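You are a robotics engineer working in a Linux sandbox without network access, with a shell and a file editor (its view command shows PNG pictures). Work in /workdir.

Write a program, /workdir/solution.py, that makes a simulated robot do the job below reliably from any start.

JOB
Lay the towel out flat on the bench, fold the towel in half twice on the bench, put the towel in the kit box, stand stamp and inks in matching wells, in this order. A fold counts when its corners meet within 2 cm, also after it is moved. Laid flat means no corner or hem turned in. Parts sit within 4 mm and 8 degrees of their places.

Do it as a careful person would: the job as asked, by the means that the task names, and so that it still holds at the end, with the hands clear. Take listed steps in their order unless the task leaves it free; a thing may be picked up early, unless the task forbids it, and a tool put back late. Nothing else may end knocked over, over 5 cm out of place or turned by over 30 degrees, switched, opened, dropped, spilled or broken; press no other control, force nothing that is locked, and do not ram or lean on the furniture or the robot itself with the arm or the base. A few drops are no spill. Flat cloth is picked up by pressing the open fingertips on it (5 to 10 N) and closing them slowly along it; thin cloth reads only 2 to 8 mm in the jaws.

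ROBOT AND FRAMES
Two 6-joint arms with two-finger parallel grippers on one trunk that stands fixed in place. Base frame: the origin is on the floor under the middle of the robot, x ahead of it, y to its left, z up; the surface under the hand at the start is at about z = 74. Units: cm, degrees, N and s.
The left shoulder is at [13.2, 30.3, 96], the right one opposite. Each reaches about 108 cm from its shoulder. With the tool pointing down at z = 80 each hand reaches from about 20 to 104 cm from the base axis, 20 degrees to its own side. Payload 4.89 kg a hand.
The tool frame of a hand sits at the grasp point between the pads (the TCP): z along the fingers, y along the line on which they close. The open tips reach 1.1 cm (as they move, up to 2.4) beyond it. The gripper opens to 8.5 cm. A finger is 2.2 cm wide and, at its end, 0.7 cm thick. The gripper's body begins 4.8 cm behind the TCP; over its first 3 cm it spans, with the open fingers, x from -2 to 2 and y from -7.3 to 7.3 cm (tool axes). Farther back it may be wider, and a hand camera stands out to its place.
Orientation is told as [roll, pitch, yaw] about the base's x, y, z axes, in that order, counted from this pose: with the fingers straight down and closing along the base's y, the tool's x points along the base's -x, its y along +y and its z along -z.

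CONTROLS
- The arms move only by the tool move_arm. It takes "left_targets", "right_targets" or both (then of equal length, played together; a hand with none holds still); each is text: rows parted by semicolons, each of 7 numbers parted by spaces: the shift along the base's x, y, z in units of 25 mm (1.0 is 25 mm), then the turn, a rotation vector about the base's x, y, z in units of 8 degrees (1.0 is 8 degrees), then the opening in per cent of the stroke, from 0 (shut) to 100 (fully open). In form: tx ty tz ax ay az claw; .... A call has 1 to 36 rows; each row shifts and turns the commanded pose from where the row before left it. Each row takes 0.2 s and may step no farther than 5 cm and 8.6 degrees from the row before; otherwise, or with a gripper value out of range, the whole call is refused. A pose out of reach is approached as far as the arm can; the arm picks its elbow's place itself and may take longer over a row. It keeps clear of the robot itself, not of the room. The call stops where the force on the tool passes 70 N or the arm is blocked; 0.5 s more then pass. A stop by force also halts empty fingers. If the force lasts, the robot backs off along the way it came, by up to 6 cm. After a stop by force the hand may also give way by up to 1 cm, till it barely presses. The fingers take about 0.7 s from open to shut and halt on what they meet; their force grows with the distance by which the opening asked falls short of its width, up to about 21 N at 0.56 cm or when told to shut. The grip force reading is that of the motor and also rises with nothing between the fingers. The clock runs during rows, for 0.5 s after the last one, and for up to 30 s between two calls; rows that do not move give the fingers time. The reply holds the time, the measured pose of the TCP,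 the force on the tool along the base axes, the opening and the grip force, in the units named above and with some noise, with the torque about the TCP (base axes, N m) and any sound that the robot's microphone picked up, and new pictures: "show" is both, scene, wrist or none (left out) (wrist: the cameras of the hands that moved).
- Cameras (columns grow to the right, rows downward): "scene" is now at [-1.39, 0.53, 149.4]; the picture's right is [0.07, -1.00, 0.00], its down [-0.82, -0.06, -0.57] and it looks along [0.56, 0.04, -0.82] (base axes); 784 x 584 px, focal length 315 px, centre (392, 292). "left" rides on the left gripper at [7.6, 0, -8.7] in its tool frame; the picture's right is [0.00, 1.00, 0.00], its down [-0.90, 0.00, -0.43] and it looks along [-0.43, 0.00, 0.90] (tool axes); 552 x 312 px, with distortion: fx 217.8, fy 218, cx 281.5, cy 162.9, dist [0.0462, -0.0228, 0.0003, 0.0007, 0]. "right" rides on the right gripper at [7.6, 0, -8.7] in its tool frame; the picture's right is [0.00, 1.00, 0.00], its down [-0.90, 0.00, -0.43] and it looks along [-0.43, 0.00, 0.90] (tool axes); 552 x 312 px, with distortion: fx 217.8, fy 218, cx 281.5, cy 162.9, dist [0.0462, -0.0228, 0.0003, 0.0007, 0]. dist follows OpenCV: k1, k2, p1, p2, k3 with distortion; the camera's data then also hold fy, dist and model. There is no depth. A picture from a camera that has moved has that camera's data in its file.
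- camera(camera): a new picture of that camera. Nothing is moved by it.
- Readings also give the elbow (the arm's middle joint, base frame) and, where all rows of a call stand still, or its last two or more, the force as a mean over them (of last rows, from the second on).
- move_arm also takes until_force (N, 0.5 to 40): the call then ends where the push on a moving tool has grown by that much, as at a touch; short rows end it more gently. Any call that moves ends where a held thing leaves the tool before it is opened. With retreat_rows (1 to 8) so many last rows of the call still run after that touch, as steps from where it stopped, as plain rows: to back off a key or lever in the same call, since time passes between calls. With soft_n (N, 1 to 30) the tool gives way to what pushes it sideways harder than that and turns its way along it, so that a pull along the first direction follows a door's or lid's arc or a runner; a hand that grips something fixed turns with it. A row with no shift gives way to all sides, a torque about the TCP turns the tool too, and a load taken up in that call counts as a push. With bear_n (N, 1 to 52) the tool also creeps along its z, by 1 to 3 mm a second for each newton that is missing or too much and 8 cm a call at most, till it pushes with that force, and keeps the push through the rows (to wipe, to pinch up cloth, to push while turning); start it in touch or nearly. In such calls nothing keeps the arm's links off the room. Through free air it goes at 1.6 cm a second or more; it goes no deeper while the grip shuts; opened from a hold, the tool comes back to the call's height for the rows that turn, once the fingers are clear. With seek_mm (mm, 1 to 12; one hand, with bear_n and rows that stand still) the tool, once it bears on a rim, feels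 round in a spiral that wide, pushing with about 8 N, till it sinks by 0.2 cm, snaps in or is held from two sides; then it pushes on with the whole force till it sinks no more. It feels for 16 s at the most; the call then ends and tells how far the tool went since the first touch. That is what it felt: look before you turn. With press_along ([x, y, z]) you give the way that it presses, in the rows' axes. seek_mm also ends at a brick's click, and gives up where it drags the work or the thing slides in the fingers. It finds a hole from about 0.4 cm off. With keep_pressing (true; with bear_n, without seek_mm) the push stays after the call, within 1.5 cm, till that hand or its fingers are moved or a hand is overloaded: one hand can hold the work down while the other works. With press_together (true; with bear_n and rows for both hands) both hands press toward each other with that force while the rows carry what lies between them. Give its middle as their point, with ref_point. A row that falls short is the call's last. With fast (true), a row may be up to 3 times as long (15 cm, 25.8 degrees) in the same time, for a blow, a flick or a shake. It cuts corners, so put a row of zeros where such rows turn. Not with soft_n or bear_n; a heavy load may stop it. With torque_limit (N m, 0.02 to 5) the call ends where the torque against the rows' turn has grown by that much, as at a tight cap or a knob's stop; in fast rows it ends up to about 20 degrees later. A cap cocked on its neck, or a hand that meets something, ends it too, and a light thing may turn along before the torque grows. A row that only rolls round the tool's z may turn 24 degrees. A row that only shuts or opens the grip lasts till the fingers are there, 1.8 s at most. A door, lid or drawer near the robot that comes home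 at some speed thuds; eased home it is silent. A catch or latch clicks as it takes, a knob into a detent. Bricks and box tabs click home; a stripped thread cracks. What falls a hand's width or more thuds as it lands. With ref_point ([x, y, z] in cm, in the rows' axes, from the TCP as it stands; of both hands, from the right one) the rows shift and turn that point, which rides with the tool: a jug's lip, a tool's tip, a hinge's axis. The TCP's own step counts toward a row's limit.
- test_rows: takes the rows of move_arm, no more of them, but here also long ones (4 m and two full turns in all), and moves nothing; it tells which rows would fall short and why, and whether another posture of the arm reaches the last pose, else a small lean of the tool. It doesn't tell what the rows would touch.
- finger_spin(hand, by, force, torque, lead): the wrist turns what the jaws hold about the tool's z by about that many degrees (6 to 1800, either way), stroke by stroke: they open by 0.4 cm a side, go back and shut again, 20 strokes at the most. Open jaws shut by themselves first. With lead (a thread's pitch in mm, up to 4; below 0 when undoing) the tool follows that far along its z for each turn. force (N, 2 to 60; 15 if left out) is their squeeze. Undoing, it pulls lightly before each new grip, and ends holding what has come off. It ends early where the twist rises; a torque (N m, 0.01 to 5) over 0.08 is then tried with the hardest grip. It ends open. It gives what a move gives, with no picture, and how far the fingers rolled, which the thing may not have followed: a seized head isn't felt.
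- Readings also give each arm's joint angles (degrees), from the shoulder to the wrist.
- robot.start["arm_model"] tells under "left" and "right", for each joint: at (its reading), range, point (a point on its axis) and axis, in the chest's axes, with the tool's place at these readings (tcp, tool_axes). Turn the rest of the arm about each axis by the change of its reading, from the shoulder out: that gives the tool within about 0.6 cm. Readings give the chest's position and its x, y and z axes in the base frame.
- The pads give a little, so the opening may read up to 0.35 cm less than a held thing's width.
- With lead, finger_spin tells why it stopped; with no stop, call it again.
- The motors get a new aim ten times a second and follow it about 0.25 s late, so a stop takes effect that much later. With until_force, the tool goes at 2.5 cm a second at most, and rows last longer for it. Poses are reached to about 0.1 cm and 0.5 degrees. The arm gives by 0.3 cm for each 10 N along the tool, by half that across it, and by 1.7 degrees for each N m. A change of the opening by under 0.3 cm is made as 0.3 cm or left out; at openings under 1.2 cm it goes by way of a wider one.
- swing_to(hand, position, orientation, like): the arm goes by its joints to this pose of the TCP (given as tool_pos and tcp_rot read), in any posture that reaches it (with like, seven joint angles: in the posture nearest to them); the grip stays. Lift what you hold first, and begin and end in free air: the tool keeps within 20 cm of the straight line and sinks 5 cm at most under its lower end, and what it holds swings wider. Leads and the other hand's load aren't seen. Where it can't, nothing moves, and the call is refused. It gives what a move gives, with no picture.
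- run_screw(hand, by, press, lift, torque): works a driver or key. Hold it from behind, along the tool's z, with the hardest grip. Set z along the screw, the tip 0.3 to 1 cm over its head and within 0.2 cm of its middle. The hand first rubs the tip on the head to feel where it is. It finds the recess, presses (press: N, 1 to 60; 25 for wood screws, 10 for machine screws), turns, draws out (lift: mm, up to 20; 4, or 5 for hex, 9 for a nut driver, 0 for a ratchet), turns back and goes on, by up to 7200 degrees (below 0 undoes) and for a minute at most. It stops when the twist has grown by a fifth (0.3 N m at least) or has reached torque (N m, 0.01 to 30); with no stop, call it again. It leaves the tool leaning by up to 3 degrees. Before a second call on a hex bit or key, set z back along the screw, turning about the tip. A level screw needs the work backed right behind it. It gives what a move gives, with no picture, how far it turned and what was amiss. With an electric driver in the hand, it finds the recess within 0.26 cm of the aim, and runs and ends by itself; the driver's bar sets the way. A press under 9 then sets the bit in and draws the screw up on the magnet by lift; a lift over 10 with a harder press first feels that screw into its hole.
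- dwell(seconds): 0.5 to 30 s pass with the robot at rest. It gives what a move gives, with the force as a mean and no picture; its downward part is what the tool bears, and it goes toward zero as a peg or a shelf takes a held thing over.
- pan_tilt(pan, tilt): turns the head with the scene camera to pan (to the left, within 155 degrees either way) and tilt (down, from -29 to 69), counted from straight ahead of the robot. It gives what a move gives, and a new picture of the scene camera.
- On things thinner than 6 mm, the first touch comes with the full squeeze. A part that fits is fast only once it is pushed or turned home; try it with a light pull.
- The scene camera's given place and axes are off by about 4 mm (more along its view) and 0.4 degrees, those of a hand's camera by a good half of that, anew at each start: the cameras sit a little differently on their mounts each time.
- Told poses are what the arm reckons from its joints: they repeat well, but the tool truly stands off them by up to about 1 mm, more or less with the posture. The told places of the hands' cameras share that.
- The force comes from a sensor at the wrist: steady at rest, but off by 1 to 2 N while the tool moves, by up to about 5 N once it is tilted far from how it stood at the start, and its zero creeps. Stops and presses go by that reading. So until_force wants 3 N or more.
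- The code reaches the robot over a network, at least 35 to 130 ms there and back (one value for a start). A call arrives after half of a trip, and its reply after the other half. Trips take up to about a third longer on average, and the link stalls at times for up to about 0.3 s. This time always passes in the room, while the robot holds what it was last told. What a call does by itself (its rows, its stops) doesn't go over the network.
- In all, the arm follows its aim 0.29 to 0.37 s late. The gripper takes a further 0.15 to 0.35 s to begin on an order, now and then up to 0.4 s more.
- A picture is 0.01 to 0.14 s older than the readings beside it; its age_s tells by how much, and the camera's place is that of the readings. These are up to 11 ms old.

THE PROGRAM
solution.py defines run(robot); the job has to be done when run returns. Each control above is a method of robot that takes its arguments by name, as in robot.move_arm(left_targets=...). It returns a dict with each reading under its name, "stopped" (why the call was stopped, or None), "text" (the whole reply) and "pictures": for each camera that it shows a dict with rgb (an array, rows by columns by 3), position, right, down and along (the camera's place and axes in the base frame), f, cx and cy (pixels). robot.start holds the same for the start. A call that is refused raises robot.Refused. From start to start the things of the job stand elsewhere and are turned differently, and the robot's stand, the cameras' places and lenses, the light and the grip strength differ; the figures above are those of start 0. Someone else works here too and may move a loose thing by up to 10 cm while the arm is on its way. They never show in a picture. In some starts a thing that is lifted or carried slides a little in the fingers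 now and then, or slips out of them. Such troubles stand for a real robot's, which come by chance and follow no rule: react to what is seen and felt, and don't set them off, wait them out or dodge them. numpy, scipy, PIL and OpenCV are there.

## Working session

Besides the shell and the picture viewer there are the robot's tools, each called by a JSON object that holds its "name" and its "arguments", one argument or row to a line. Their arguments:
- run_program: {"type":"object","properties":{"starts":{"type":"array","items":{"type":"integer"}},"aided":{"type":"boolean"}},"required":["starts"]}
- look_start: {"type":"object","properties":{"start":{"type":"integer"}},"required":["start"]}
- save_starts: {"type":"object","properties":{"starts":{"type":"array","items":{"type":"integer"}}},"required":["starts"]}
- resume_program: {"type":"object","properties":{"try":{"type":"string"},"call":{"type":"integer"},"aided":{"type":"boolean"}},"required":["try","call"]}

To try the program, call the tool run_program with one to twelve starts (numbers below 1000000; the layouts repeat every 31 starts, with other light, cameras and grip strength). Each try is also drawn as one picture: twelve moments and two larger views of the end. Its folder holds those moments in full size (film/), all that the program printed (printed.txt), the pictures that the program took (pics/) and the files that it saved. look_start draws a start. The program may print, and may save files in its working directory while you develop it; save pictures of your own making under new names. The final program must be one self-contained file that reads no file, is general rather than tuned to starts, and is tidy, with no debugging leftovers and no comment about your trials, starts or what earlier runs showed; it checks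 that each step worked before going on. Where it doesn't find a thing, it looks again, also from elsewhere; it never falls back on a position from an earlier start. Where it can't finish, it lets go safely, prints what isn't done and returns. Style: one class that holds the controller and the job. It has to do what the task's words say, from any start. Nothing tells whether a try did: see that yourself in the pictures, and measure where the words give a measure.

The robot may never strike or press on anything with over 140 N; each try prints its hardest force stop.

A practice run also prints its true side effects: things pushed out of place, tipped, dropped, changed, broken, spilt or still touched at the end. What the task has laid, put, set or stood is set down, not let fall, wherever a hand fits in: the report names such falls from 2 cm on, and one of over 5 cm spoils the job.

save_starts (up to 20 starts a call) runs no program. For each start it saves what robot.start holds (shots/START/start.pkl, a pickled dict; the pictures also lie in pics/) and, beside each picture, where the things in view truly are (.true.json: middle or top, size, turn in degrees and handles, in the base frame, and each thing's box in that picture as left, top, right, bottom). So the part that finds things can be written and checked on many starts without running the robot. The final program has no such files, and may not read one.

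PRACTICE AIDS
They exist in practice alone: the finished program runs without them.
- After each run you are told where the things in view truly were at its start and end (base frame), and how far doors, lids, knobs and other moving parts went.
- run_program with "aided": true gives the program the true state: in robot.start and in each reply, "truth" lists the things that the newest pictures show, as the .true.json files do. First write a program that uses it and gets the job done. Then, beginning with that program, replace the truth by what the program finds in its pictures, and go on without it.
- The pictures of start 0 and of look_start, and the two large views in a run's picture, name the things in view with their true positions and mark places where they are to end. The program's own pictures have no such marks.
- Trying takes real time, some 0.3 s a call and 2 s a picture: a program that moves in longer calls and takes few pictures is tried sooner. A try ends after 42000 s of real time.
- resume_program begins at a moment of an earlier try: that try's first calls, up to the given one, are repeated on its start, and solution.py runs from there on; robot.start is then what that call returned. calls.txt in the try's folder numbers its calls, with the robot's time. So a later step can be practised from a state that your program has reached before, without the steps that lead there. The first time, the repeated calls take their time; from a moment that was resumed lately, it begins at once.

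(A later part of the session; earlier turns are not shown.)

View /workdir/tmp/m0.png

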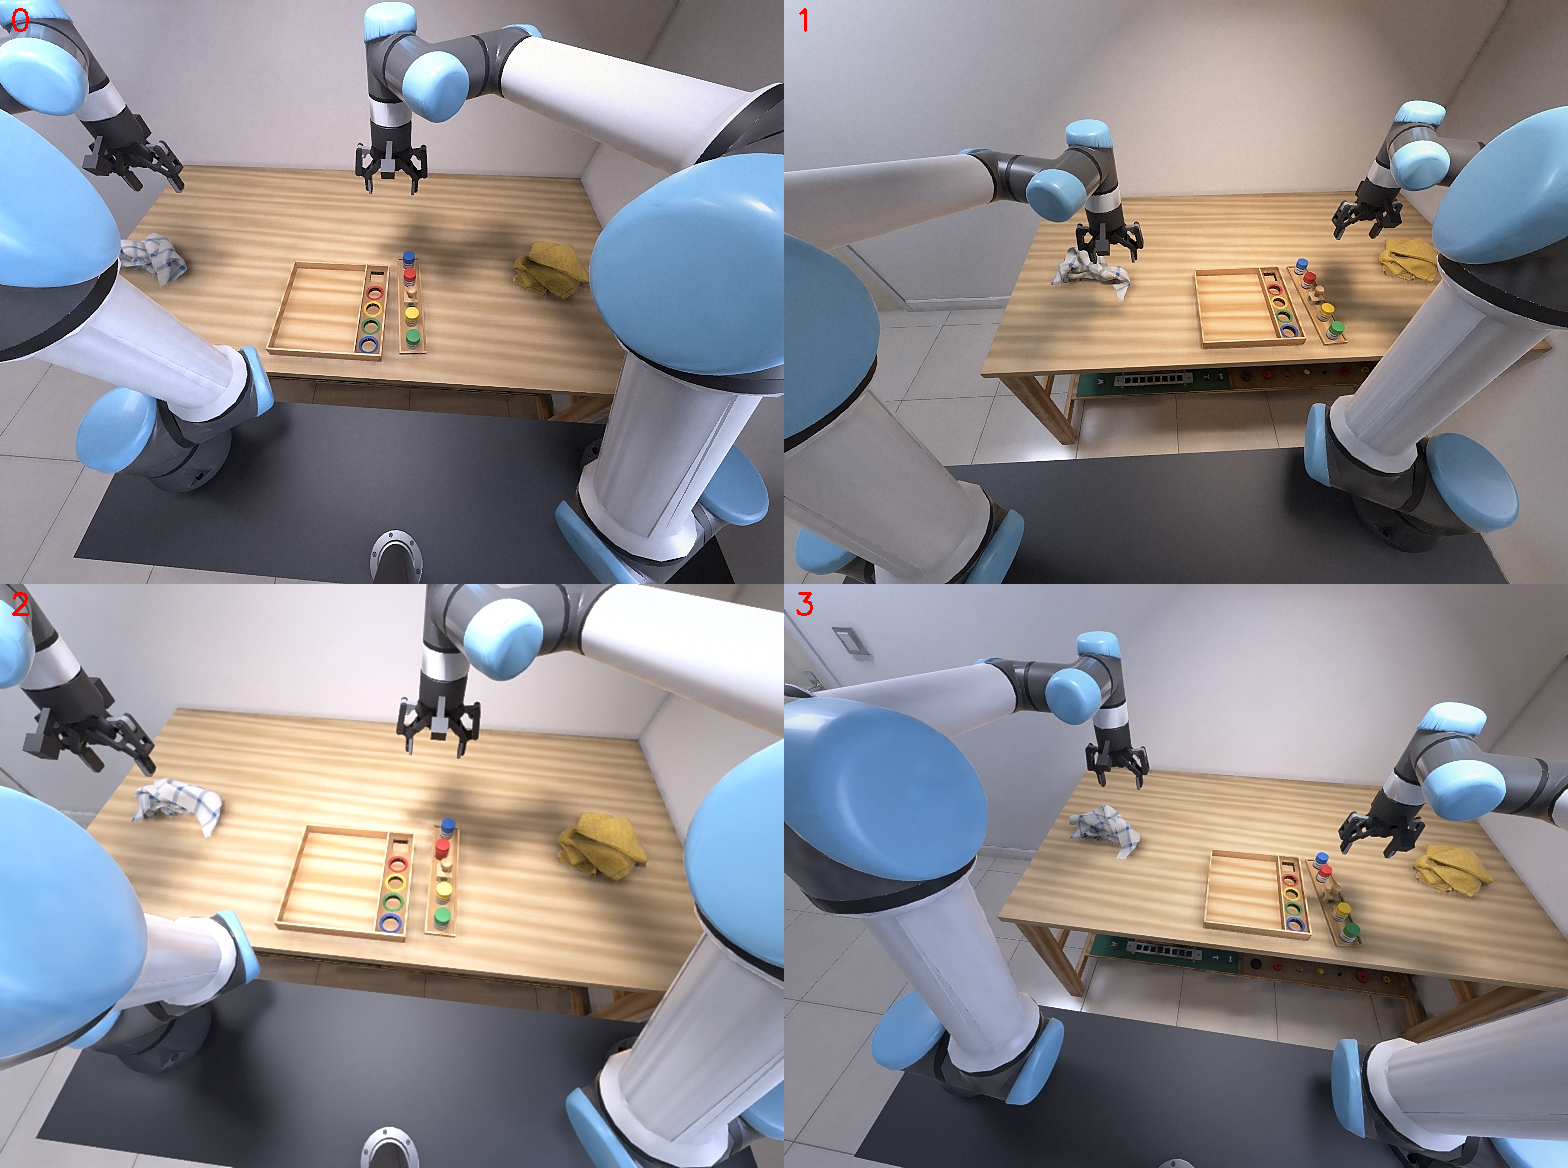

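View /workdir/tmp/m1.png

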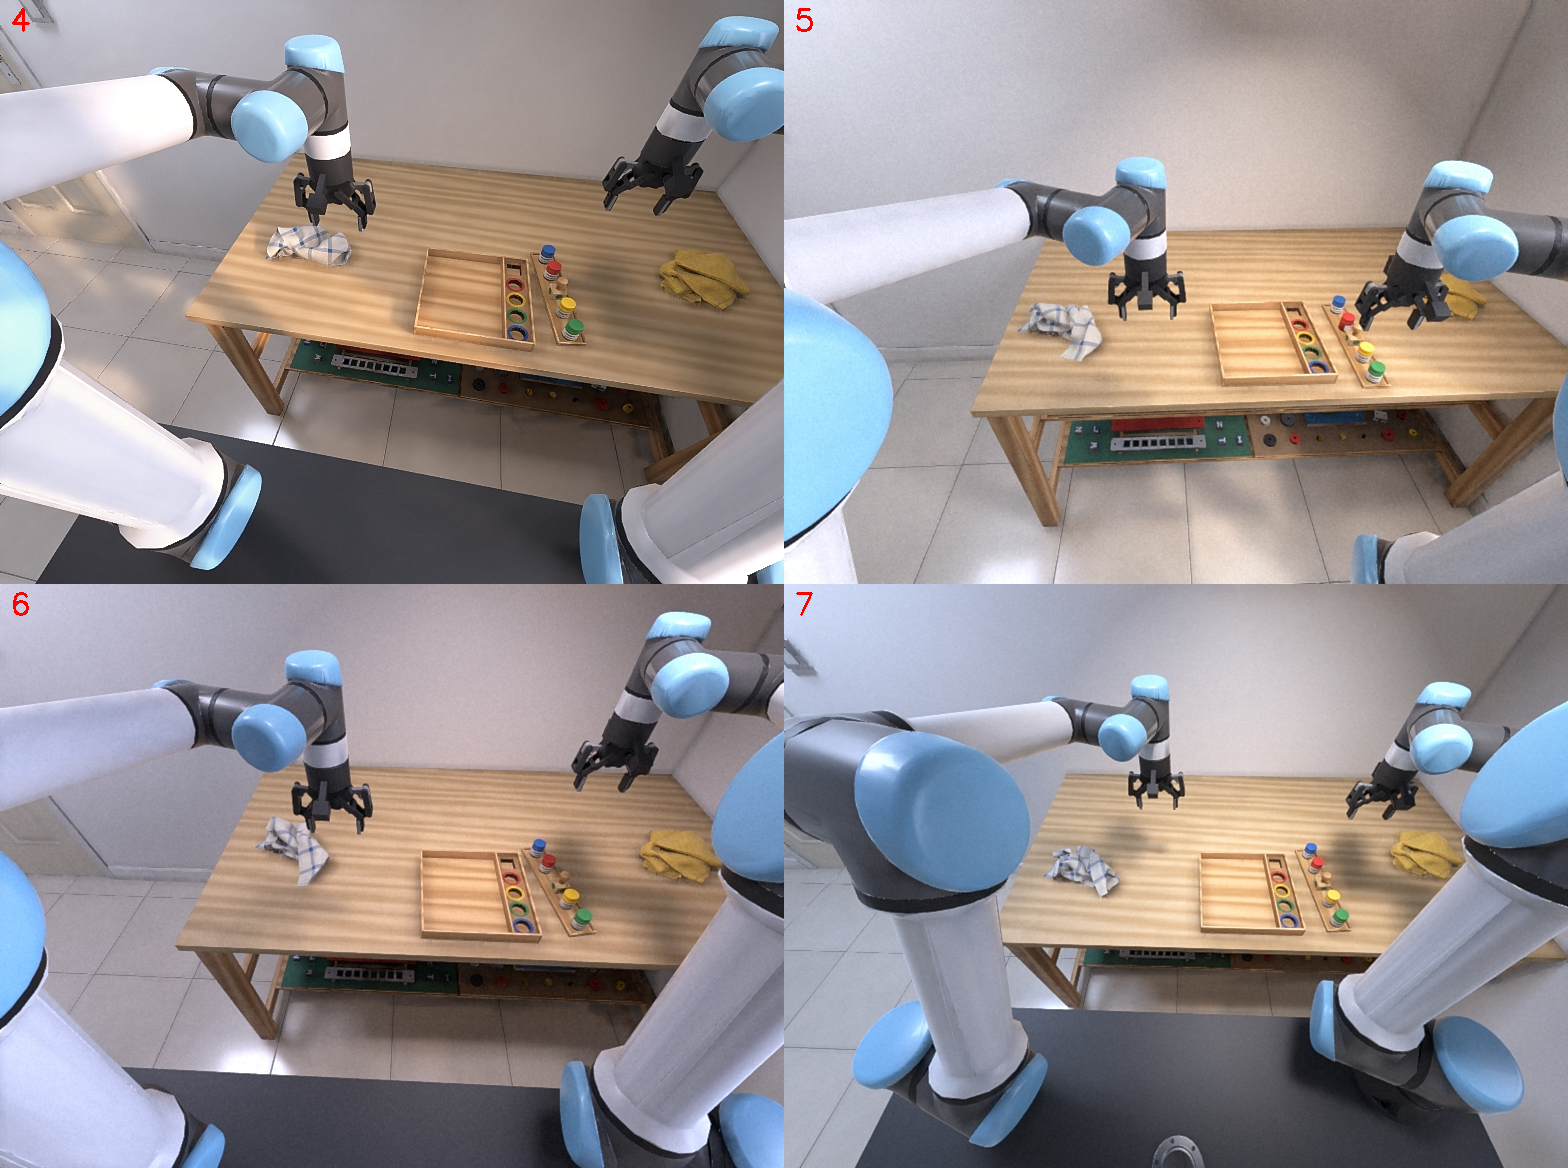

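{"name": "save_starts", "arguments": {
  "starts": [20,21,22,23,24,25,26,27,28,29,30,31,32,33,34,35,36,37,38,39]
}}

```text
shots/20: start.pkl, pics/000_scene.true.json, pics/000_right.true.json, pics/000_left.true.json
shots/21: start.pkl, pics/000_scene.true.json, pics/000_right.true.json, pics/000_left.true.json
shots/22: start.pkl, pics/000_scene.true.json, pics/000_right.true.json, pics/000_left.true.json
shots/23: start.pkl, pics/000_scene.true.json, pics/000_right.true.json, pics/000_left.true.json
shots/24: start.pkl, pics/000_scene.true.json, pics/000_right.true.json, pics/000_left.true.json
shots/25: start.pkl, pics/000_scene.true.json, pics/000_right.true.json, pics/000_left.true.json
shots/26: start.pkl, pics/000_scene.true.json, pics/000_right.true.json, pics/000_left.true.json
shots/27: start.pkl, pics/000_scene.true.json, pics/000_right.true.json, pics/000_left.true.json
shots/28: start.pkl, pics/000_scene.true.json, pics/000_right.true.json, pics/000_left.true.json
shots/29: start.pkl, pics/000_scene.true.json, pics/000_right.true.json, pics/000_left.true.json
shots/30: start.pkl, pics/000_scene.true.json, pics/000_right.true.json, pics/000_left.true.json
shots/31: start.pkl, pics/000_scene.true.json, pics/000_right.true.json, pics/000_left.true.json
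shots/32: start.pkl, pics/000_scene.true.json, pics/000_right.true.json, pics/000_left.true.json
shots/33: start.pkl, pics/000_scene.true.json, pics/000_right.true.json, pics/000_left.true.json
shots/34: start.pkl, pics/000_scene.true.json, pics/000_right.true.json, pics/000_left.true.json
shots/35: start.pkl, pics/000_scene.true.json, pics/000_right.true.json, pics/000_left.true.json
shots/36: start.pkl, pics/000_scene.true.json, pics/000_right.true.json, pics/000_left.true.json
shots/37: start.pkl, pics/000_scene.true.json, pics/000_right.true.json, pics/000_left.true.json
shots/38: start.pkl, pics/000_scene.true.json, pics/000_right.true.json, pics/000_left.true.json
shots/39: start.pkl, pics/000_scene.true.json, pics/000_right.true.json, pics/000_left.true.json
```

```bash
cd /workdir && python3 -c "
import json,pickle,numpy as np,cv2
for s in range(40):
    d=pickle.load(open(f'shots/{s}/start.pkl','rb'))
    T={}
    for c in ['scene','left','right']:
        for t in json.load(open(f'shots/{s}/pics/000_{c}.true.json'))['things']:
            T[t['name']+('_top' if 'top' in t else '')]=t
    b=np.array(T['bench_top']['top'])
    f=lambda k:(np.round(np.array(T[k]['centre'])-b,1)[:2].tolist() if k in T else None)
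    print(s,'bench',b,T['bench_top']['yaw'],'towel',f('towel'),'box',f('kit box'),T['kit box']['yaw'],'tray',f('ink tray'),T['ink tray']['yaw'],'shirt',f('yellow t-shirt'),'stamp',T['dot stamp']['yaw'],T['dot stamp']['tilt'], [k for k in T if 'ink' not in k and k not in ('towel','bench_top','kit box','kit box_top','dot stamp','yellow t-shirt')])
"
```

```text
0 bench [67.3 15.5 74. ] -90.0 towel [-8.7, 66.6] box [-23.5, 5.0] -90.0 tray [-19.5, -16.1] -85.0 shirt None stamp -175.0 0 []
1 bench [ 82.3 -29.5  74. ] -90.0 towel [-6.7, 54.9] box [-23.5, 5.0] -90.0 tray [-22.4, -17.8] -87.0 shirt None stamp -177.0 0 []
2 bench [67.3 10.5 74. ] -90.0 towel [-3.3, 58.2] box [-23.5, 5.0] -90.0 tray [-19.5, -17.4] -91.0 shirt None stamp 179.0 0 []
3 bench [ 82.3 -19.5  74. ] -90.0 towel [-3.3, 57.9] box [-23.5, 5.0] -90.0 tray [-22.5, -17.9] -82.0 shirt None stamp 178.0 5 []
4 bench [ 87.3 -14.5  74. ] -90.0 towel [-12.2, 56.1] box [-23.5, 5.0] -90.0 tray [-18.6, -17.0] -82.0 shirt None stamp -172.0 0 []
5 bench [ 97.3 -34.5  74. ] -90.0 towel [-14.8, 62.9] box [-23.5, 5.0] -90.0 tray [-23.9, -19.5] -91.0 shirt None stamp 179.0 0 []
6 bench [ 87.3 -24.5  74. ] -90.0 towel [-7.6, 57.4] box [-23.5, 5.0] -90.0 tray [-19.5, -18.1] -80.0 shirt None stamp -81.0 0 []
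7 bench [ 77.3 -24.5  74. ] -90.0 towel [-16.7, 57.8] box [-23.5, 5.0] -90.0 tray [-20.5, -19.0] -86.0 shirt [-5.3, -58.0] stamp -176.0 0 []
8 bench [ 67.3 -24.5  74. ] -90.0 towel [-11.7, 60.9] box [-23.5, 5.0] -90.0 tray [-19.3, -18.4] -80.0 shirt None stamp -170.0 0 []
9 bench [ 92.3 -29.5  74. ] -90.0 towel [-6.8, 61.7] box [-23.5, 5.0] -90.0 tray [-20.1, -16.9] -84.0 shirt None stamp -174.0 0 []
10 bench [ 92.3 -29.5  74. ] -90.0 towel [-6.6, 56.5] box [-23.5, 5.0] -90.0 tray [-22.7, -17.4] -98.0 shirt None stamp 172.0 0 []
11 bench [62.3 -9.5 74. ] -90.0 towel [-11.3, 59.0] box [-23.5, 5.0] -90.0 tray [-18.7, -19.1] -92.0 shirt None stamp 178.0 0 []
12 bench [62.3 10.5 74. ] -90.0 towel [-5.2, 57.4] box [-23.5, 5.0] -90.0 tray [-21.6, -18.5] -87.0 shirt None stamp -177.0 0 []
13 bench [62.3 10.5 74. ] -90.0 towel [-16.0, 57.6] box [-23.5, 5.0] -90.0 tray [-21.0, -17.3] -95.0 shirt None stamp 175.0 0 []
14 bench [62.3 10.5 74. ] -90.0 towel [-6.6, 58.6] box [-23.5, 5.0] -90.0 tray [-21.1, -18.4] -78.0 shirt None stamp -168.0 0 []
15 bench [ 97.3 -24.5  74. ] -90.0 towel [-14.0, 63.1] box [-23.5, 5.0] -90.0 tray [-23.0, -19.6] -86.0 shirt None stamp -176.0 0 []
16 bench [72.3 20.5 74. ] -90.0 towel [-3.9, 64.6] box [-23.5, 5.0] -90.0 tray [-18.7, -19.8] -94.0 shirt None stamp 176.0 0 []
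17 bench [102.3 -19.5  74. ] -90.0 towel [-8.0, 56.1] box [-23.5, 5.0] -90.0 tray [-20.0, -17.4] -97.0 shirt None stamp 173.0 0 []
18 bench [72.3 15.5 74. ] -90.0 towel [-14.2, 59.7] box [-23.5, 5.0] -90.0 tray [-20.7, -18.4] -85.0 shirt None stamp -175.0 0 []
19 bench [ 82.3 -19.5  74. ] -90.0 towel [-6.3, 61.9] box [-23.5, 5.0] -90.0 tray [-22.2, -19.9] -95.0 shirt None stamp 175.0 0 []
20 bench [ 77.3 -24.5  74. ] -90.0 towel [-6.5, 60.7] box [-23.5, 5.0] -90.0 tray [-19.9, -16.6] -93.0 shirt None stamp 177.0 0 []
21 bench [67.3 10.5 74. ] -90.0 towel [-11.1, 58.6] box [-23.5, 5.0] -90.0 tray [-20.9, -18.0] -97.0 shirt None stamp 173.0 0 []
22 bench [77.3 10.5 74. ] -90.0 towel [-3.2, 56.0] box [-23.5, 5.0] -90.0 tray [-22.6, -19.2] -95.0 shirt None stamp 175.0 0 []
23 bench [72.3 20.5 74. ] -90.0 towel [-11.4, 62.7] box [-23.5, 5.0] -90.0 tray [-18.6, -17.6] -82.0 shirt None stamp -172.0 0 []
24 bench [ 97.3 -24.5  74. ] -90.0 towel [-4.7, 57.5] box [-23.5, 5.0] -90.0 tray [-22.6, -16.3] -95.0 shirt None stamp 175.0 0 []
25 bench [ 82.3 -39.5  74. ] -90.0 towel [-5.6, 56.0] box [-23.5, 5.0] -90.0 tray [-22.1, -17.1] -97.0 shirt None stamp 173.0 0 []
26 bench [ 72.3 -19.5  74. ] -90.0 towel [-14.2, 56.9] box [-23.5, 5.0] -90.0 tray [-21.7, -19.6] -90.0 shirt [-5.3, -58.0] stamp 180.0 0 []
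27 bench [ 82.3 -19.5  74. ] -90.0 towel [-14.2, 57.1] box [-23.5, 5.0] -90.0 tray [-22.2, -19.6] -89.0 shirt [-5.3, -58.0] stamp -78.0 0 []
28 bench [ 77.3 -24.5  74. ] -90.0 towel [-6.4, 59.8] box [-23.5, 5.0] -90.0 tray [-20.1, -19.1] -94.0 shirt None stamp 176.0 0 []
29 bench [ 87.3 -54.5  74. ] -90.0 towel [-11.8, 63.0] box [-23.5, 5.0] -90.0 tray [-18.7, -16.6] -85.0 shirt None stamp -175.0 0 []
30 bench [ 82.3 -29.5  74. ] -90.0 towel [-9.2, 62.4] box [-23.5, 5.0] -90.0 tray [-19.5, -19.1] -100.0 shirt None stamp 170.0 0 []
31 bench [67.3 15.5 74. ] -90.0 towel [-8.7, 66.6] box [-23.5, 5.0] -90.0 tray [-19.5, -16.1] -85.0 shirt None stamp -175.0 0 []
32 bench [ 82.3 -29.5  74. ] -90.0 towel [-6.7, 54.8] box [-23.5, 5.0] -90.0 tray [-22.4, -17.8] -87.0 shirt None stamp -177.0 0 []
33 bench [67.3 10.5 74. ] -90.0 towel [-3.3, 58.2] box [-23.5, 5.0] -90.0 tray [-19.5, -17.4] -91.0 shirt None stamp 179.0 0 []
34 bench [ 82.3 -19.5  74. ] -90.0 towel [-3.3, 57.9] box [-23.5, 5.0] -90.0 tray [-22.5, -18.0] -82.0 shirt None stamp 178.0 5 []
35 bench [ 87.3 -14.5  74. ] -90.0 towel [-12.2, 56.1] box [-23.5, 5.0] -90.0 tray [-18.6, -17.0] -82.0 shirt None stamp -172.0 0 []
36 bench [ 97.3 -34.5  74. ] -90.0 towel [-14.8, 62.9] box [-23.5, 5.0] -90.0 tray [-23.9, -19.5] -91.0 shirt None stamp 179.0 0 []
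37 bench [ 87.3 -24.5  74. ] -90.0 towel [-7.6, 57.4] box [-23.5, 5.0] -90.0 tray [-19.5, -18.1] -80.0 shirt None stamp -81.0 0 []
38 bench [ 77.3 -24.5  74. ] -90.0 towel [-16.7, 57.8] box [-23.5, 5.0] -90.0 tray [-20.5, -19.0] -86.0 shirt [-5.3, -58.0] stamp -176.0 0 []
39 bench [ 67.3 -24.5  74. ] -90.0 towel [-11.7, 60.9] box [-23.5, 5.0] -90.0 tray [-19.3, -18.3] -80.0 shirt None stamp -170.0 0 []
```

```bash
cd /workdir && python3 -c "
import json,pickle,numpy as np,cv2
ims=[]
for s in range(12):
    d=pickle.load(open(f'shots/{s}/start.pkl','rb'))
    im=d['pictures']['left']['rgb'][:,:,::-1].copy()
    cv2.putText(im,str(s),(10,30),0,1,(0,0,255),2)
    ims.append(im)
cv2.imwrite(f'tmp/l.png',np.vstack([np.hstack(ims[i:i+3]) for i in range(0,12,3)]))
ims=[]
for s in range(12):
    d=pickle.load(open(f'shots/{s}/start.pkl','rb'))
    im=d['pictures']['right']['rgb'][:,:,::-1].copy()
    cv2.putText(im,str(s),(10,30),0,1,(0,0,255),2)
    ims.append(im)
cv2.imwrite(f'tmp/r.png',np.vstack([np.hstack(ims[i:i+3]) for i in range(0,12,3)]))
"
```

```text
(no output)
```

View /workdir/tmp/l.png

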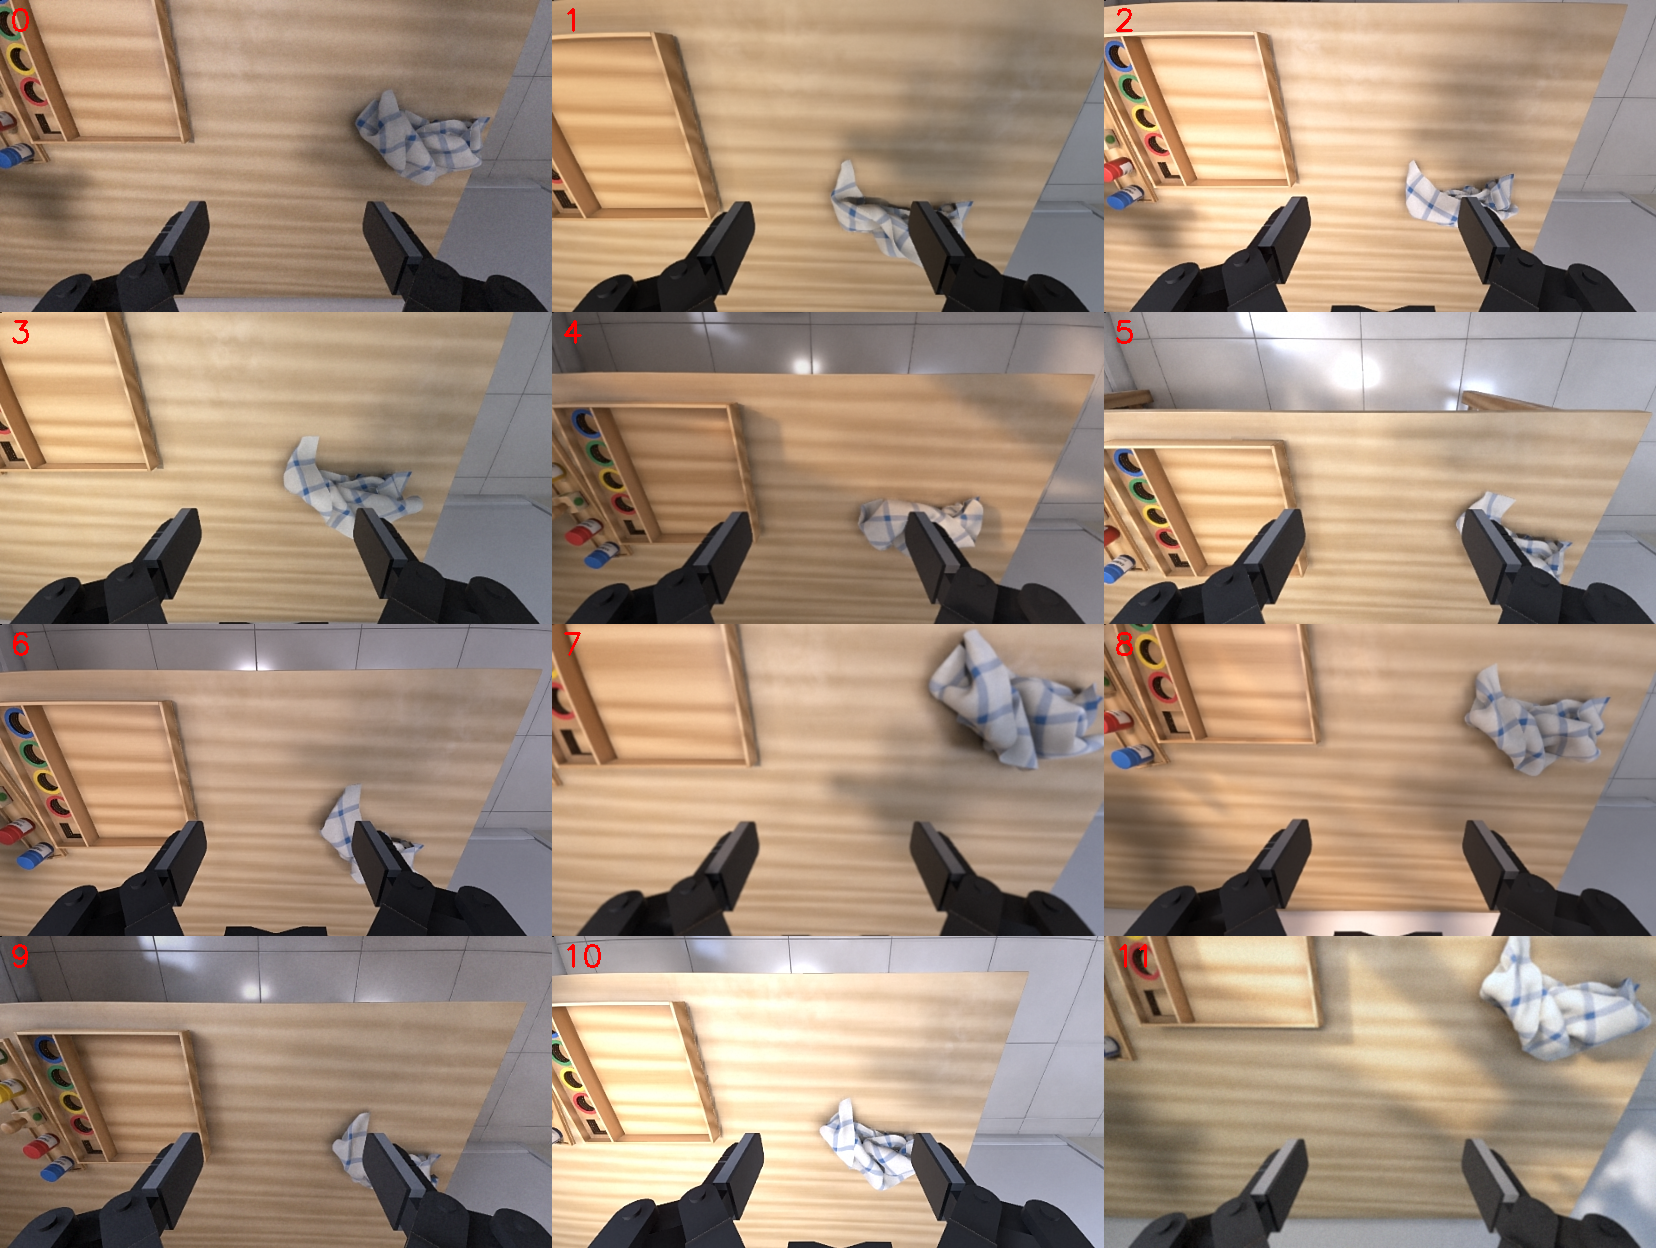

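View /workdir/tmp/r.png

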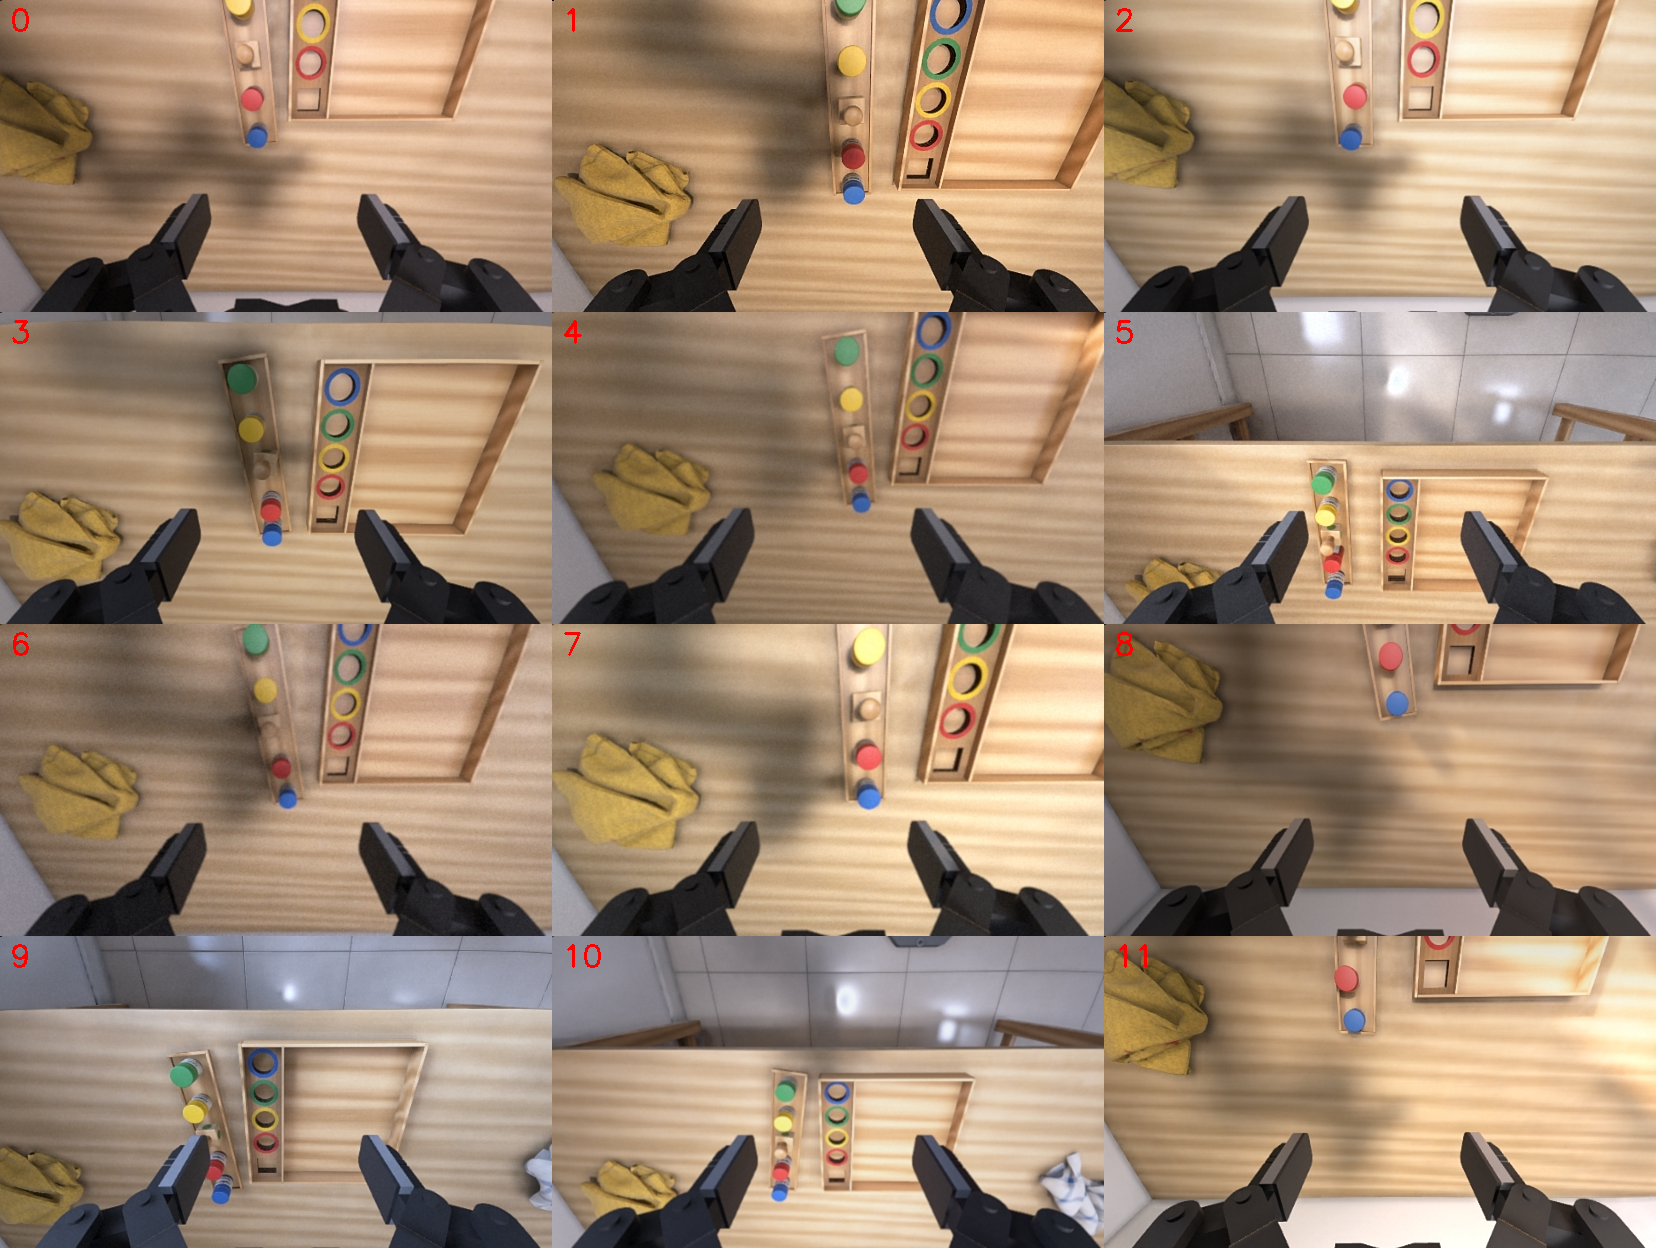

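```bash
mkdir -p /workdir/dev && cd /workdir && cat > dev/base.py <<'EOF'
import time, pickle
import numpy as np, cv2
from scipy.spatial.transform import Rotation as Rot
DOWN = np.diag([-1.0, 1.0, -1.0])
def rpy(r=0,p=0,y=0): return Rot.from_euler('xyz',[r,p,y],degrees=True)
class B:
    def __init__(s, robot):
        s.r=robot; s.st=robot.start; s.claw={h:float(np.clip(s.st[h+'_grip_width']/8.5*100,0,100)) for h in('left','right')}
        for h in s.claw:
            if s.st[h+'_grip_force']>8: s.claw[h]=0.
        s.truth={}; s.upd(robot.start); s.t0=time.time()
    def upd(s,rep):
        s.st={**s.st,**rep}
        tr=rep.get('truth')
        if tr:
            if isinstance(tr,dict): tr=tr.get('things',[])
            for t in tr: s.truth[t['name']+('_top' if 'top' in t else '')]=t
        return rep
    def pos(s,h): return np.array(s.st[h+'_tool_pos'],float)
    def rot(s,h): return rpy(*s.st[h+'_tcp_rot'])
    def log(s,tag):
        print(f"[{time.time()-s.t0:.0f}s t={s.st['time']}] {tag}",*[f"{h[0]}:{s.st[h+'_tool_pos']} {s.st[h+'_tcp_rot']} F{s.st[h+'_force']} w{s.st[h+'_grip_width']} g{s.st[h+'_grip_force']}" for h in('left','right')],s.st.get('stopped'),flush=True)
    def path(s,paths,step=4.0,turn=8.0,tag='',**kw):
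        """paths: hand -> list of (pos,rot,claw)"""
        cur={h:(s.pos(h),s.rot(h),s.claw[h]) for h in paths}; rows={h:[] for h in paths}
        for i in range(len(next(iter(paths.values())))):
            tg={}; n=1
            for h in paths:
                w=tuple(paths[h][i])+(None,)*3
                p=cur[h][0] if w[0] is None else np.array(w[0],float); r=cur[h][1] if w[1] is None else w[1]; c=cur[h][2] if w[2] is None else w[2]
                tg[h]=(p,r,c)
                n=max(n,int(np.ceil(np.linalg.norm(p-cur[h][0])/step)),int(np.ceil(np.degrees((r*cur[h][1].inv()).magnitude())/turn)),w[3] or 1)
            for h in paths:
                p,r,c=tg[h]; d=(p-cur[h][0])/n/2.5; a=(r*cur[h][1].inv()).as_rotvec(degrees=True)/n/8
                for k in range(n): rows[h].append([*d,*a,cur[h][2]+(c-cur[h][2])*(k+1)/n])
                cur[h]=tg[h]
        N=len(next(iter(rows.values())))
        for i in range(0,N,36):
            args={h+'_targets':'; '.join(' '.join(f'{v:.4f}' for v in r) for r in rows[h][i:i+36]) for h in rows}
            rep=s.upd(s.r.move_arm(**args,**kw))
            for h in rows: s.claw[h]=rows[h][i:i+36][-1][6]
            if rep['stopped']: break
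        s.log(tag)
        return rep
    def go(s,h,p=None,r=None,c=None,n=None,**kw): return s.path({h:[(p,r,c,n)]},**kw)
    def cam(s,c):
        rep=s.upd(s.r.camera(camera=c)); return rep['pictures'][c]
    def look(s,p):
        d=np.array(p,float)-np.array([0,0,150.])
        rep=s.upd(s.r.pan_tilt(pan=float(np.degrees(np.arctan2(d[1],d[0]))),tilt=float(min(69,np.degrees(np.arctan2(-d[2],np.hypot(d[0],d[1])))))))
        return rep['pictures']['scene']
    def tw(s,tag=''):
        t=s.truth.get('towel'); print('   TOWEL',tag,{k:v for k,v in t.items() if k not in('name','box','corners')},flush=True); return t
EOF
cat > dev/e1.py <<'EOF'
def run(robot):
    b=B(robot)
    print([m for m in dir(robot) if not m.startswith('_')])
    print(type(robot.start['truth']))
    t=b.tw()
    c=np.array(t['own_corners'][2]); ce=np.array(t['centre'])
    rep=b.go('left',[ce[0]-4,ce[1],95],rpy(),100,tag='over')
    print(rep['text']); print(list(rep.keys()))
    b.cam('left')
    g=c+np.array([2,-0.5,0])
    b.go('left',[g[0],g[1],84],rpy(),60,tag='over corner')
    b.cam('left')
    rep=b.go('left',[g[0],g[1],74],until_force=4,step=1,tag='touch')
    print(rep['text'])
    rep=b.go('left',c=0,n=10,bear_n=7,tag='pinch')
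    print(rep['text'])
    b.cam('left')
    b.go('left',[g[0],g[1],90],tag='lift')
    b.cam('left'); b.tw()
    rep=b.go('left',[55,15,140],tag='lift2')
    print(rep['text'])
    b.look([55,15,110]); b.tw()
    b.cam('left')
    print(robot.test_rows(right_targets='0 20 0 0 0 0 100; 0 10 0 0 0 0 100; 0 20 0 0 0 0 100'))
    b.upd(robot.dwell(seconds=5)); b.log('dwell')
    b.cam('scene'); b.tw()
EOF
cat dev/base.py dev/e1.py > solution.py
```

```text
(no output)
```

{"name": "run_program", "arguments": {
  "starts": [1],
  "aided": true
}}

```text
start 1: the program ran to its end; ended at 40 s after 15 calls; force stops 0; side effects: towel is still touched; picture: runs/003_start1/film.png
truly, at the start (base frame, cm): towel middle [75.6, 25.4, 76.8], its own corners [[71.7, 38.5, 74.1], [82.8, 27.7, 74.1], [62.9, 14.8, 74.1], [74.1, 34.4, 78.4]], 15% lying open; bench top [82.3, -29.5, 74.0], turned -90.0 degrees; kit box top [58.8, -21.2, 74.5], turned -90.0 degrees; dot stamp middle [59.9, -47.3, 77.6], turned -177.0 degrees; red ink pot middle [66.5, -47.0, 76.9], turned -87.0 degrees; yellow ink pot middle [53.4, -47.7, 76.9], turned -87.0 degrees; green ink pot middle [46.8, -48.0, 76.9], turned -87.0 degrees; blue ink pot middle [73.1, -46.6, 76.9], turned -87.0 degrees; ink tray middle [59.9, -47.3, 74.5], turned -87.0 degrees; kit box middle [58.8, -24.5, 75.8], turned -90.0 degrees
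truly, at the end (base frame, cm): towel middle [58.1, 15.0, 111.5], its own corners [[58.3, 11.9, 84.3], [55.8, 17.7, 108.5], [53.5, 15.0, 139.8], [50.1, 17.7, 97.5]], 8% lying open; bench top [82.3, -29.5, 74.0], turned -90.0 degrees; kit box top [58.8, -21.2, 74.5], turned -90.0 degrees; dot stamp middle [59.9, -47.3, 77.6], turned -177.0 degrees; red ink pot middle [66.5, -47.0, 76.9], turned -87.0 degrees; yellow ink pot middle [53.4, -47.7, 76.9], turned -87.0 degrees; green ink pot middle [46.8, -48.0, 76.9], turned -87.0 degrees; blue ink pot middle [73.1, -46.6, 76.9], turned -87.0 degrees; ink tray middle [59.9, -47.3, 74.5], turned -87.0 degrees; kit box middle [58.8, -24.5, 75.8], turned -90.0 degrees
]
left joints allow a turn about the tool's z of: [190.0, -160.0]
chest position: [-0.01, -0.02, 95.99]
chest axes: [[1.0, 0.0, 0.0], [0.0, 1.0, 0.0], [0.0, 0.0, 1.0]]
head pan, tilt: [-2.9, 48.7]
   TOWEL  {'centre': [58.2, 15.2, 111.5], 'top_z': 139.8, 'own_corners': [[58.8, 12.5, 84.3], [55.6, 17.7, 108.5], [53.5, 15.0, 139.8], [50.0, 17.4, 97.5]], 'lies_open': 0.08}
{'stopped': None, 'text': 'right hand would fall short: row 3 (row 3: joint 3 at its end (1 is at the shoulder); short by 48.5 cm and 0.0 degrees; no clear posture reaches the last pose from here)', 'right hand would fall short': 'row 3 (row 3: joint 3 at its end (1 is at the shoulder); short by 48.5 cm and 0.0 degrees; no clear posture reaches the last pose from here)', 'truth': [{'name': 'towel', 'centre': [58.2, 15.1, 111.5], 'corners': [[50.2, 17.6, 97.5], [54.9, 9.6, 106.8], [65.4, 13.5, 91.2], [62.3, 19.7, 94.2]], 'top_z': 139.8, 'own_corners': [[58.4, 12.2, 84.3], [55.8, 17.8, 108.5], [53.5, 15.0, 139.8], [50.2, 17.6, 97.5]], 'lies_open': 0.07}, {'name': 'bench', 'top': [82.3, -29.5, 74.0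], 'size': [158.0, 83.0], 'yaw': -90.0}, {'name': 'kit box', 'top': [58.8, -21.2, 74.5], 'size': [21.0, 27.6], 'yaw': -90.0}, {'name': 'dot stamp', 'centre': [59.9, -47.3, 77.6], 'size': [3.8, 3.8, 6.3], 'yaw': -177.0, 'tilt': 0, 'foot_top_z': [74.5, 80.8]}, {'name': 'red ink pot', 'centre': [66.5, -47.0, 76.9], 'size': [3.6, 3.6, 4.9], 'yaw': -87.0, 'tilt': 0, 'foot_top_z': [74.5, 79.4]}, {'name': 'yellow ink pot', 'centre': [53.4, -47.7, 76.9], 'size': [3.6, 3.6, 4.9], 'yaw': -87.0, 'tilt': 0, 'foot_top_z': [74.5, 79.4]}, {'name': 'green ink pot', 'centre': [46.8, -48.0, 76.9], 'size': [3.6, 3.6, 4.9], 'yaw': -87.0, 'tilt': 0, 'foot_top_z': [74.5, 79.4]}, {'name': 'blue ink pot', 'centre': [73.1, -46.6, 76.9], 'size': [3.6, 3.6, 4.9], 'yaw': -87.0, 'tilt': 0, 'foot_top_z': [74.5, 79.4]}, {'name': 'ink tray', 'centre': [59.9, -47.3, 74.5], 'size': [7.0, 32.0, 1.1], 'yaw': -87.0, 'tilt': 0, 'foot_top_z': [74.0, 75.1]}, {'name': 'kit box', 'centre': [58.8, -24.5, 75.8], 'size': [29.0, 29.0, 3.6], 'yaw': -90.0, 'tilt': 0, 'foot_top_z': [74.0, 77.6]}], 'pictures': {}}
[96s t=39.9] dwell l:[54.95, 14.96, 139.9] [0.0, 0.0, 0.0] F[0.1, 0.0, -0.3] w0.27 g19.7 r:[60.59, -49.84, 100.54] [0.0, 0.0, 0.0] F[0.1, -0.1, 0.2] w8.51 g0.0 None
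   TOWEL  {'centre': [58.1, 15.0, 111.5], 'top_z': 139.8, 'own_corners': [[58.3, 11.9, 84.3], [55.8, 17.7, 108.5], [53.5, 15.0, 139.8], [50.1, 17.7, 97.5]], 'lies_open': 0.08}
```

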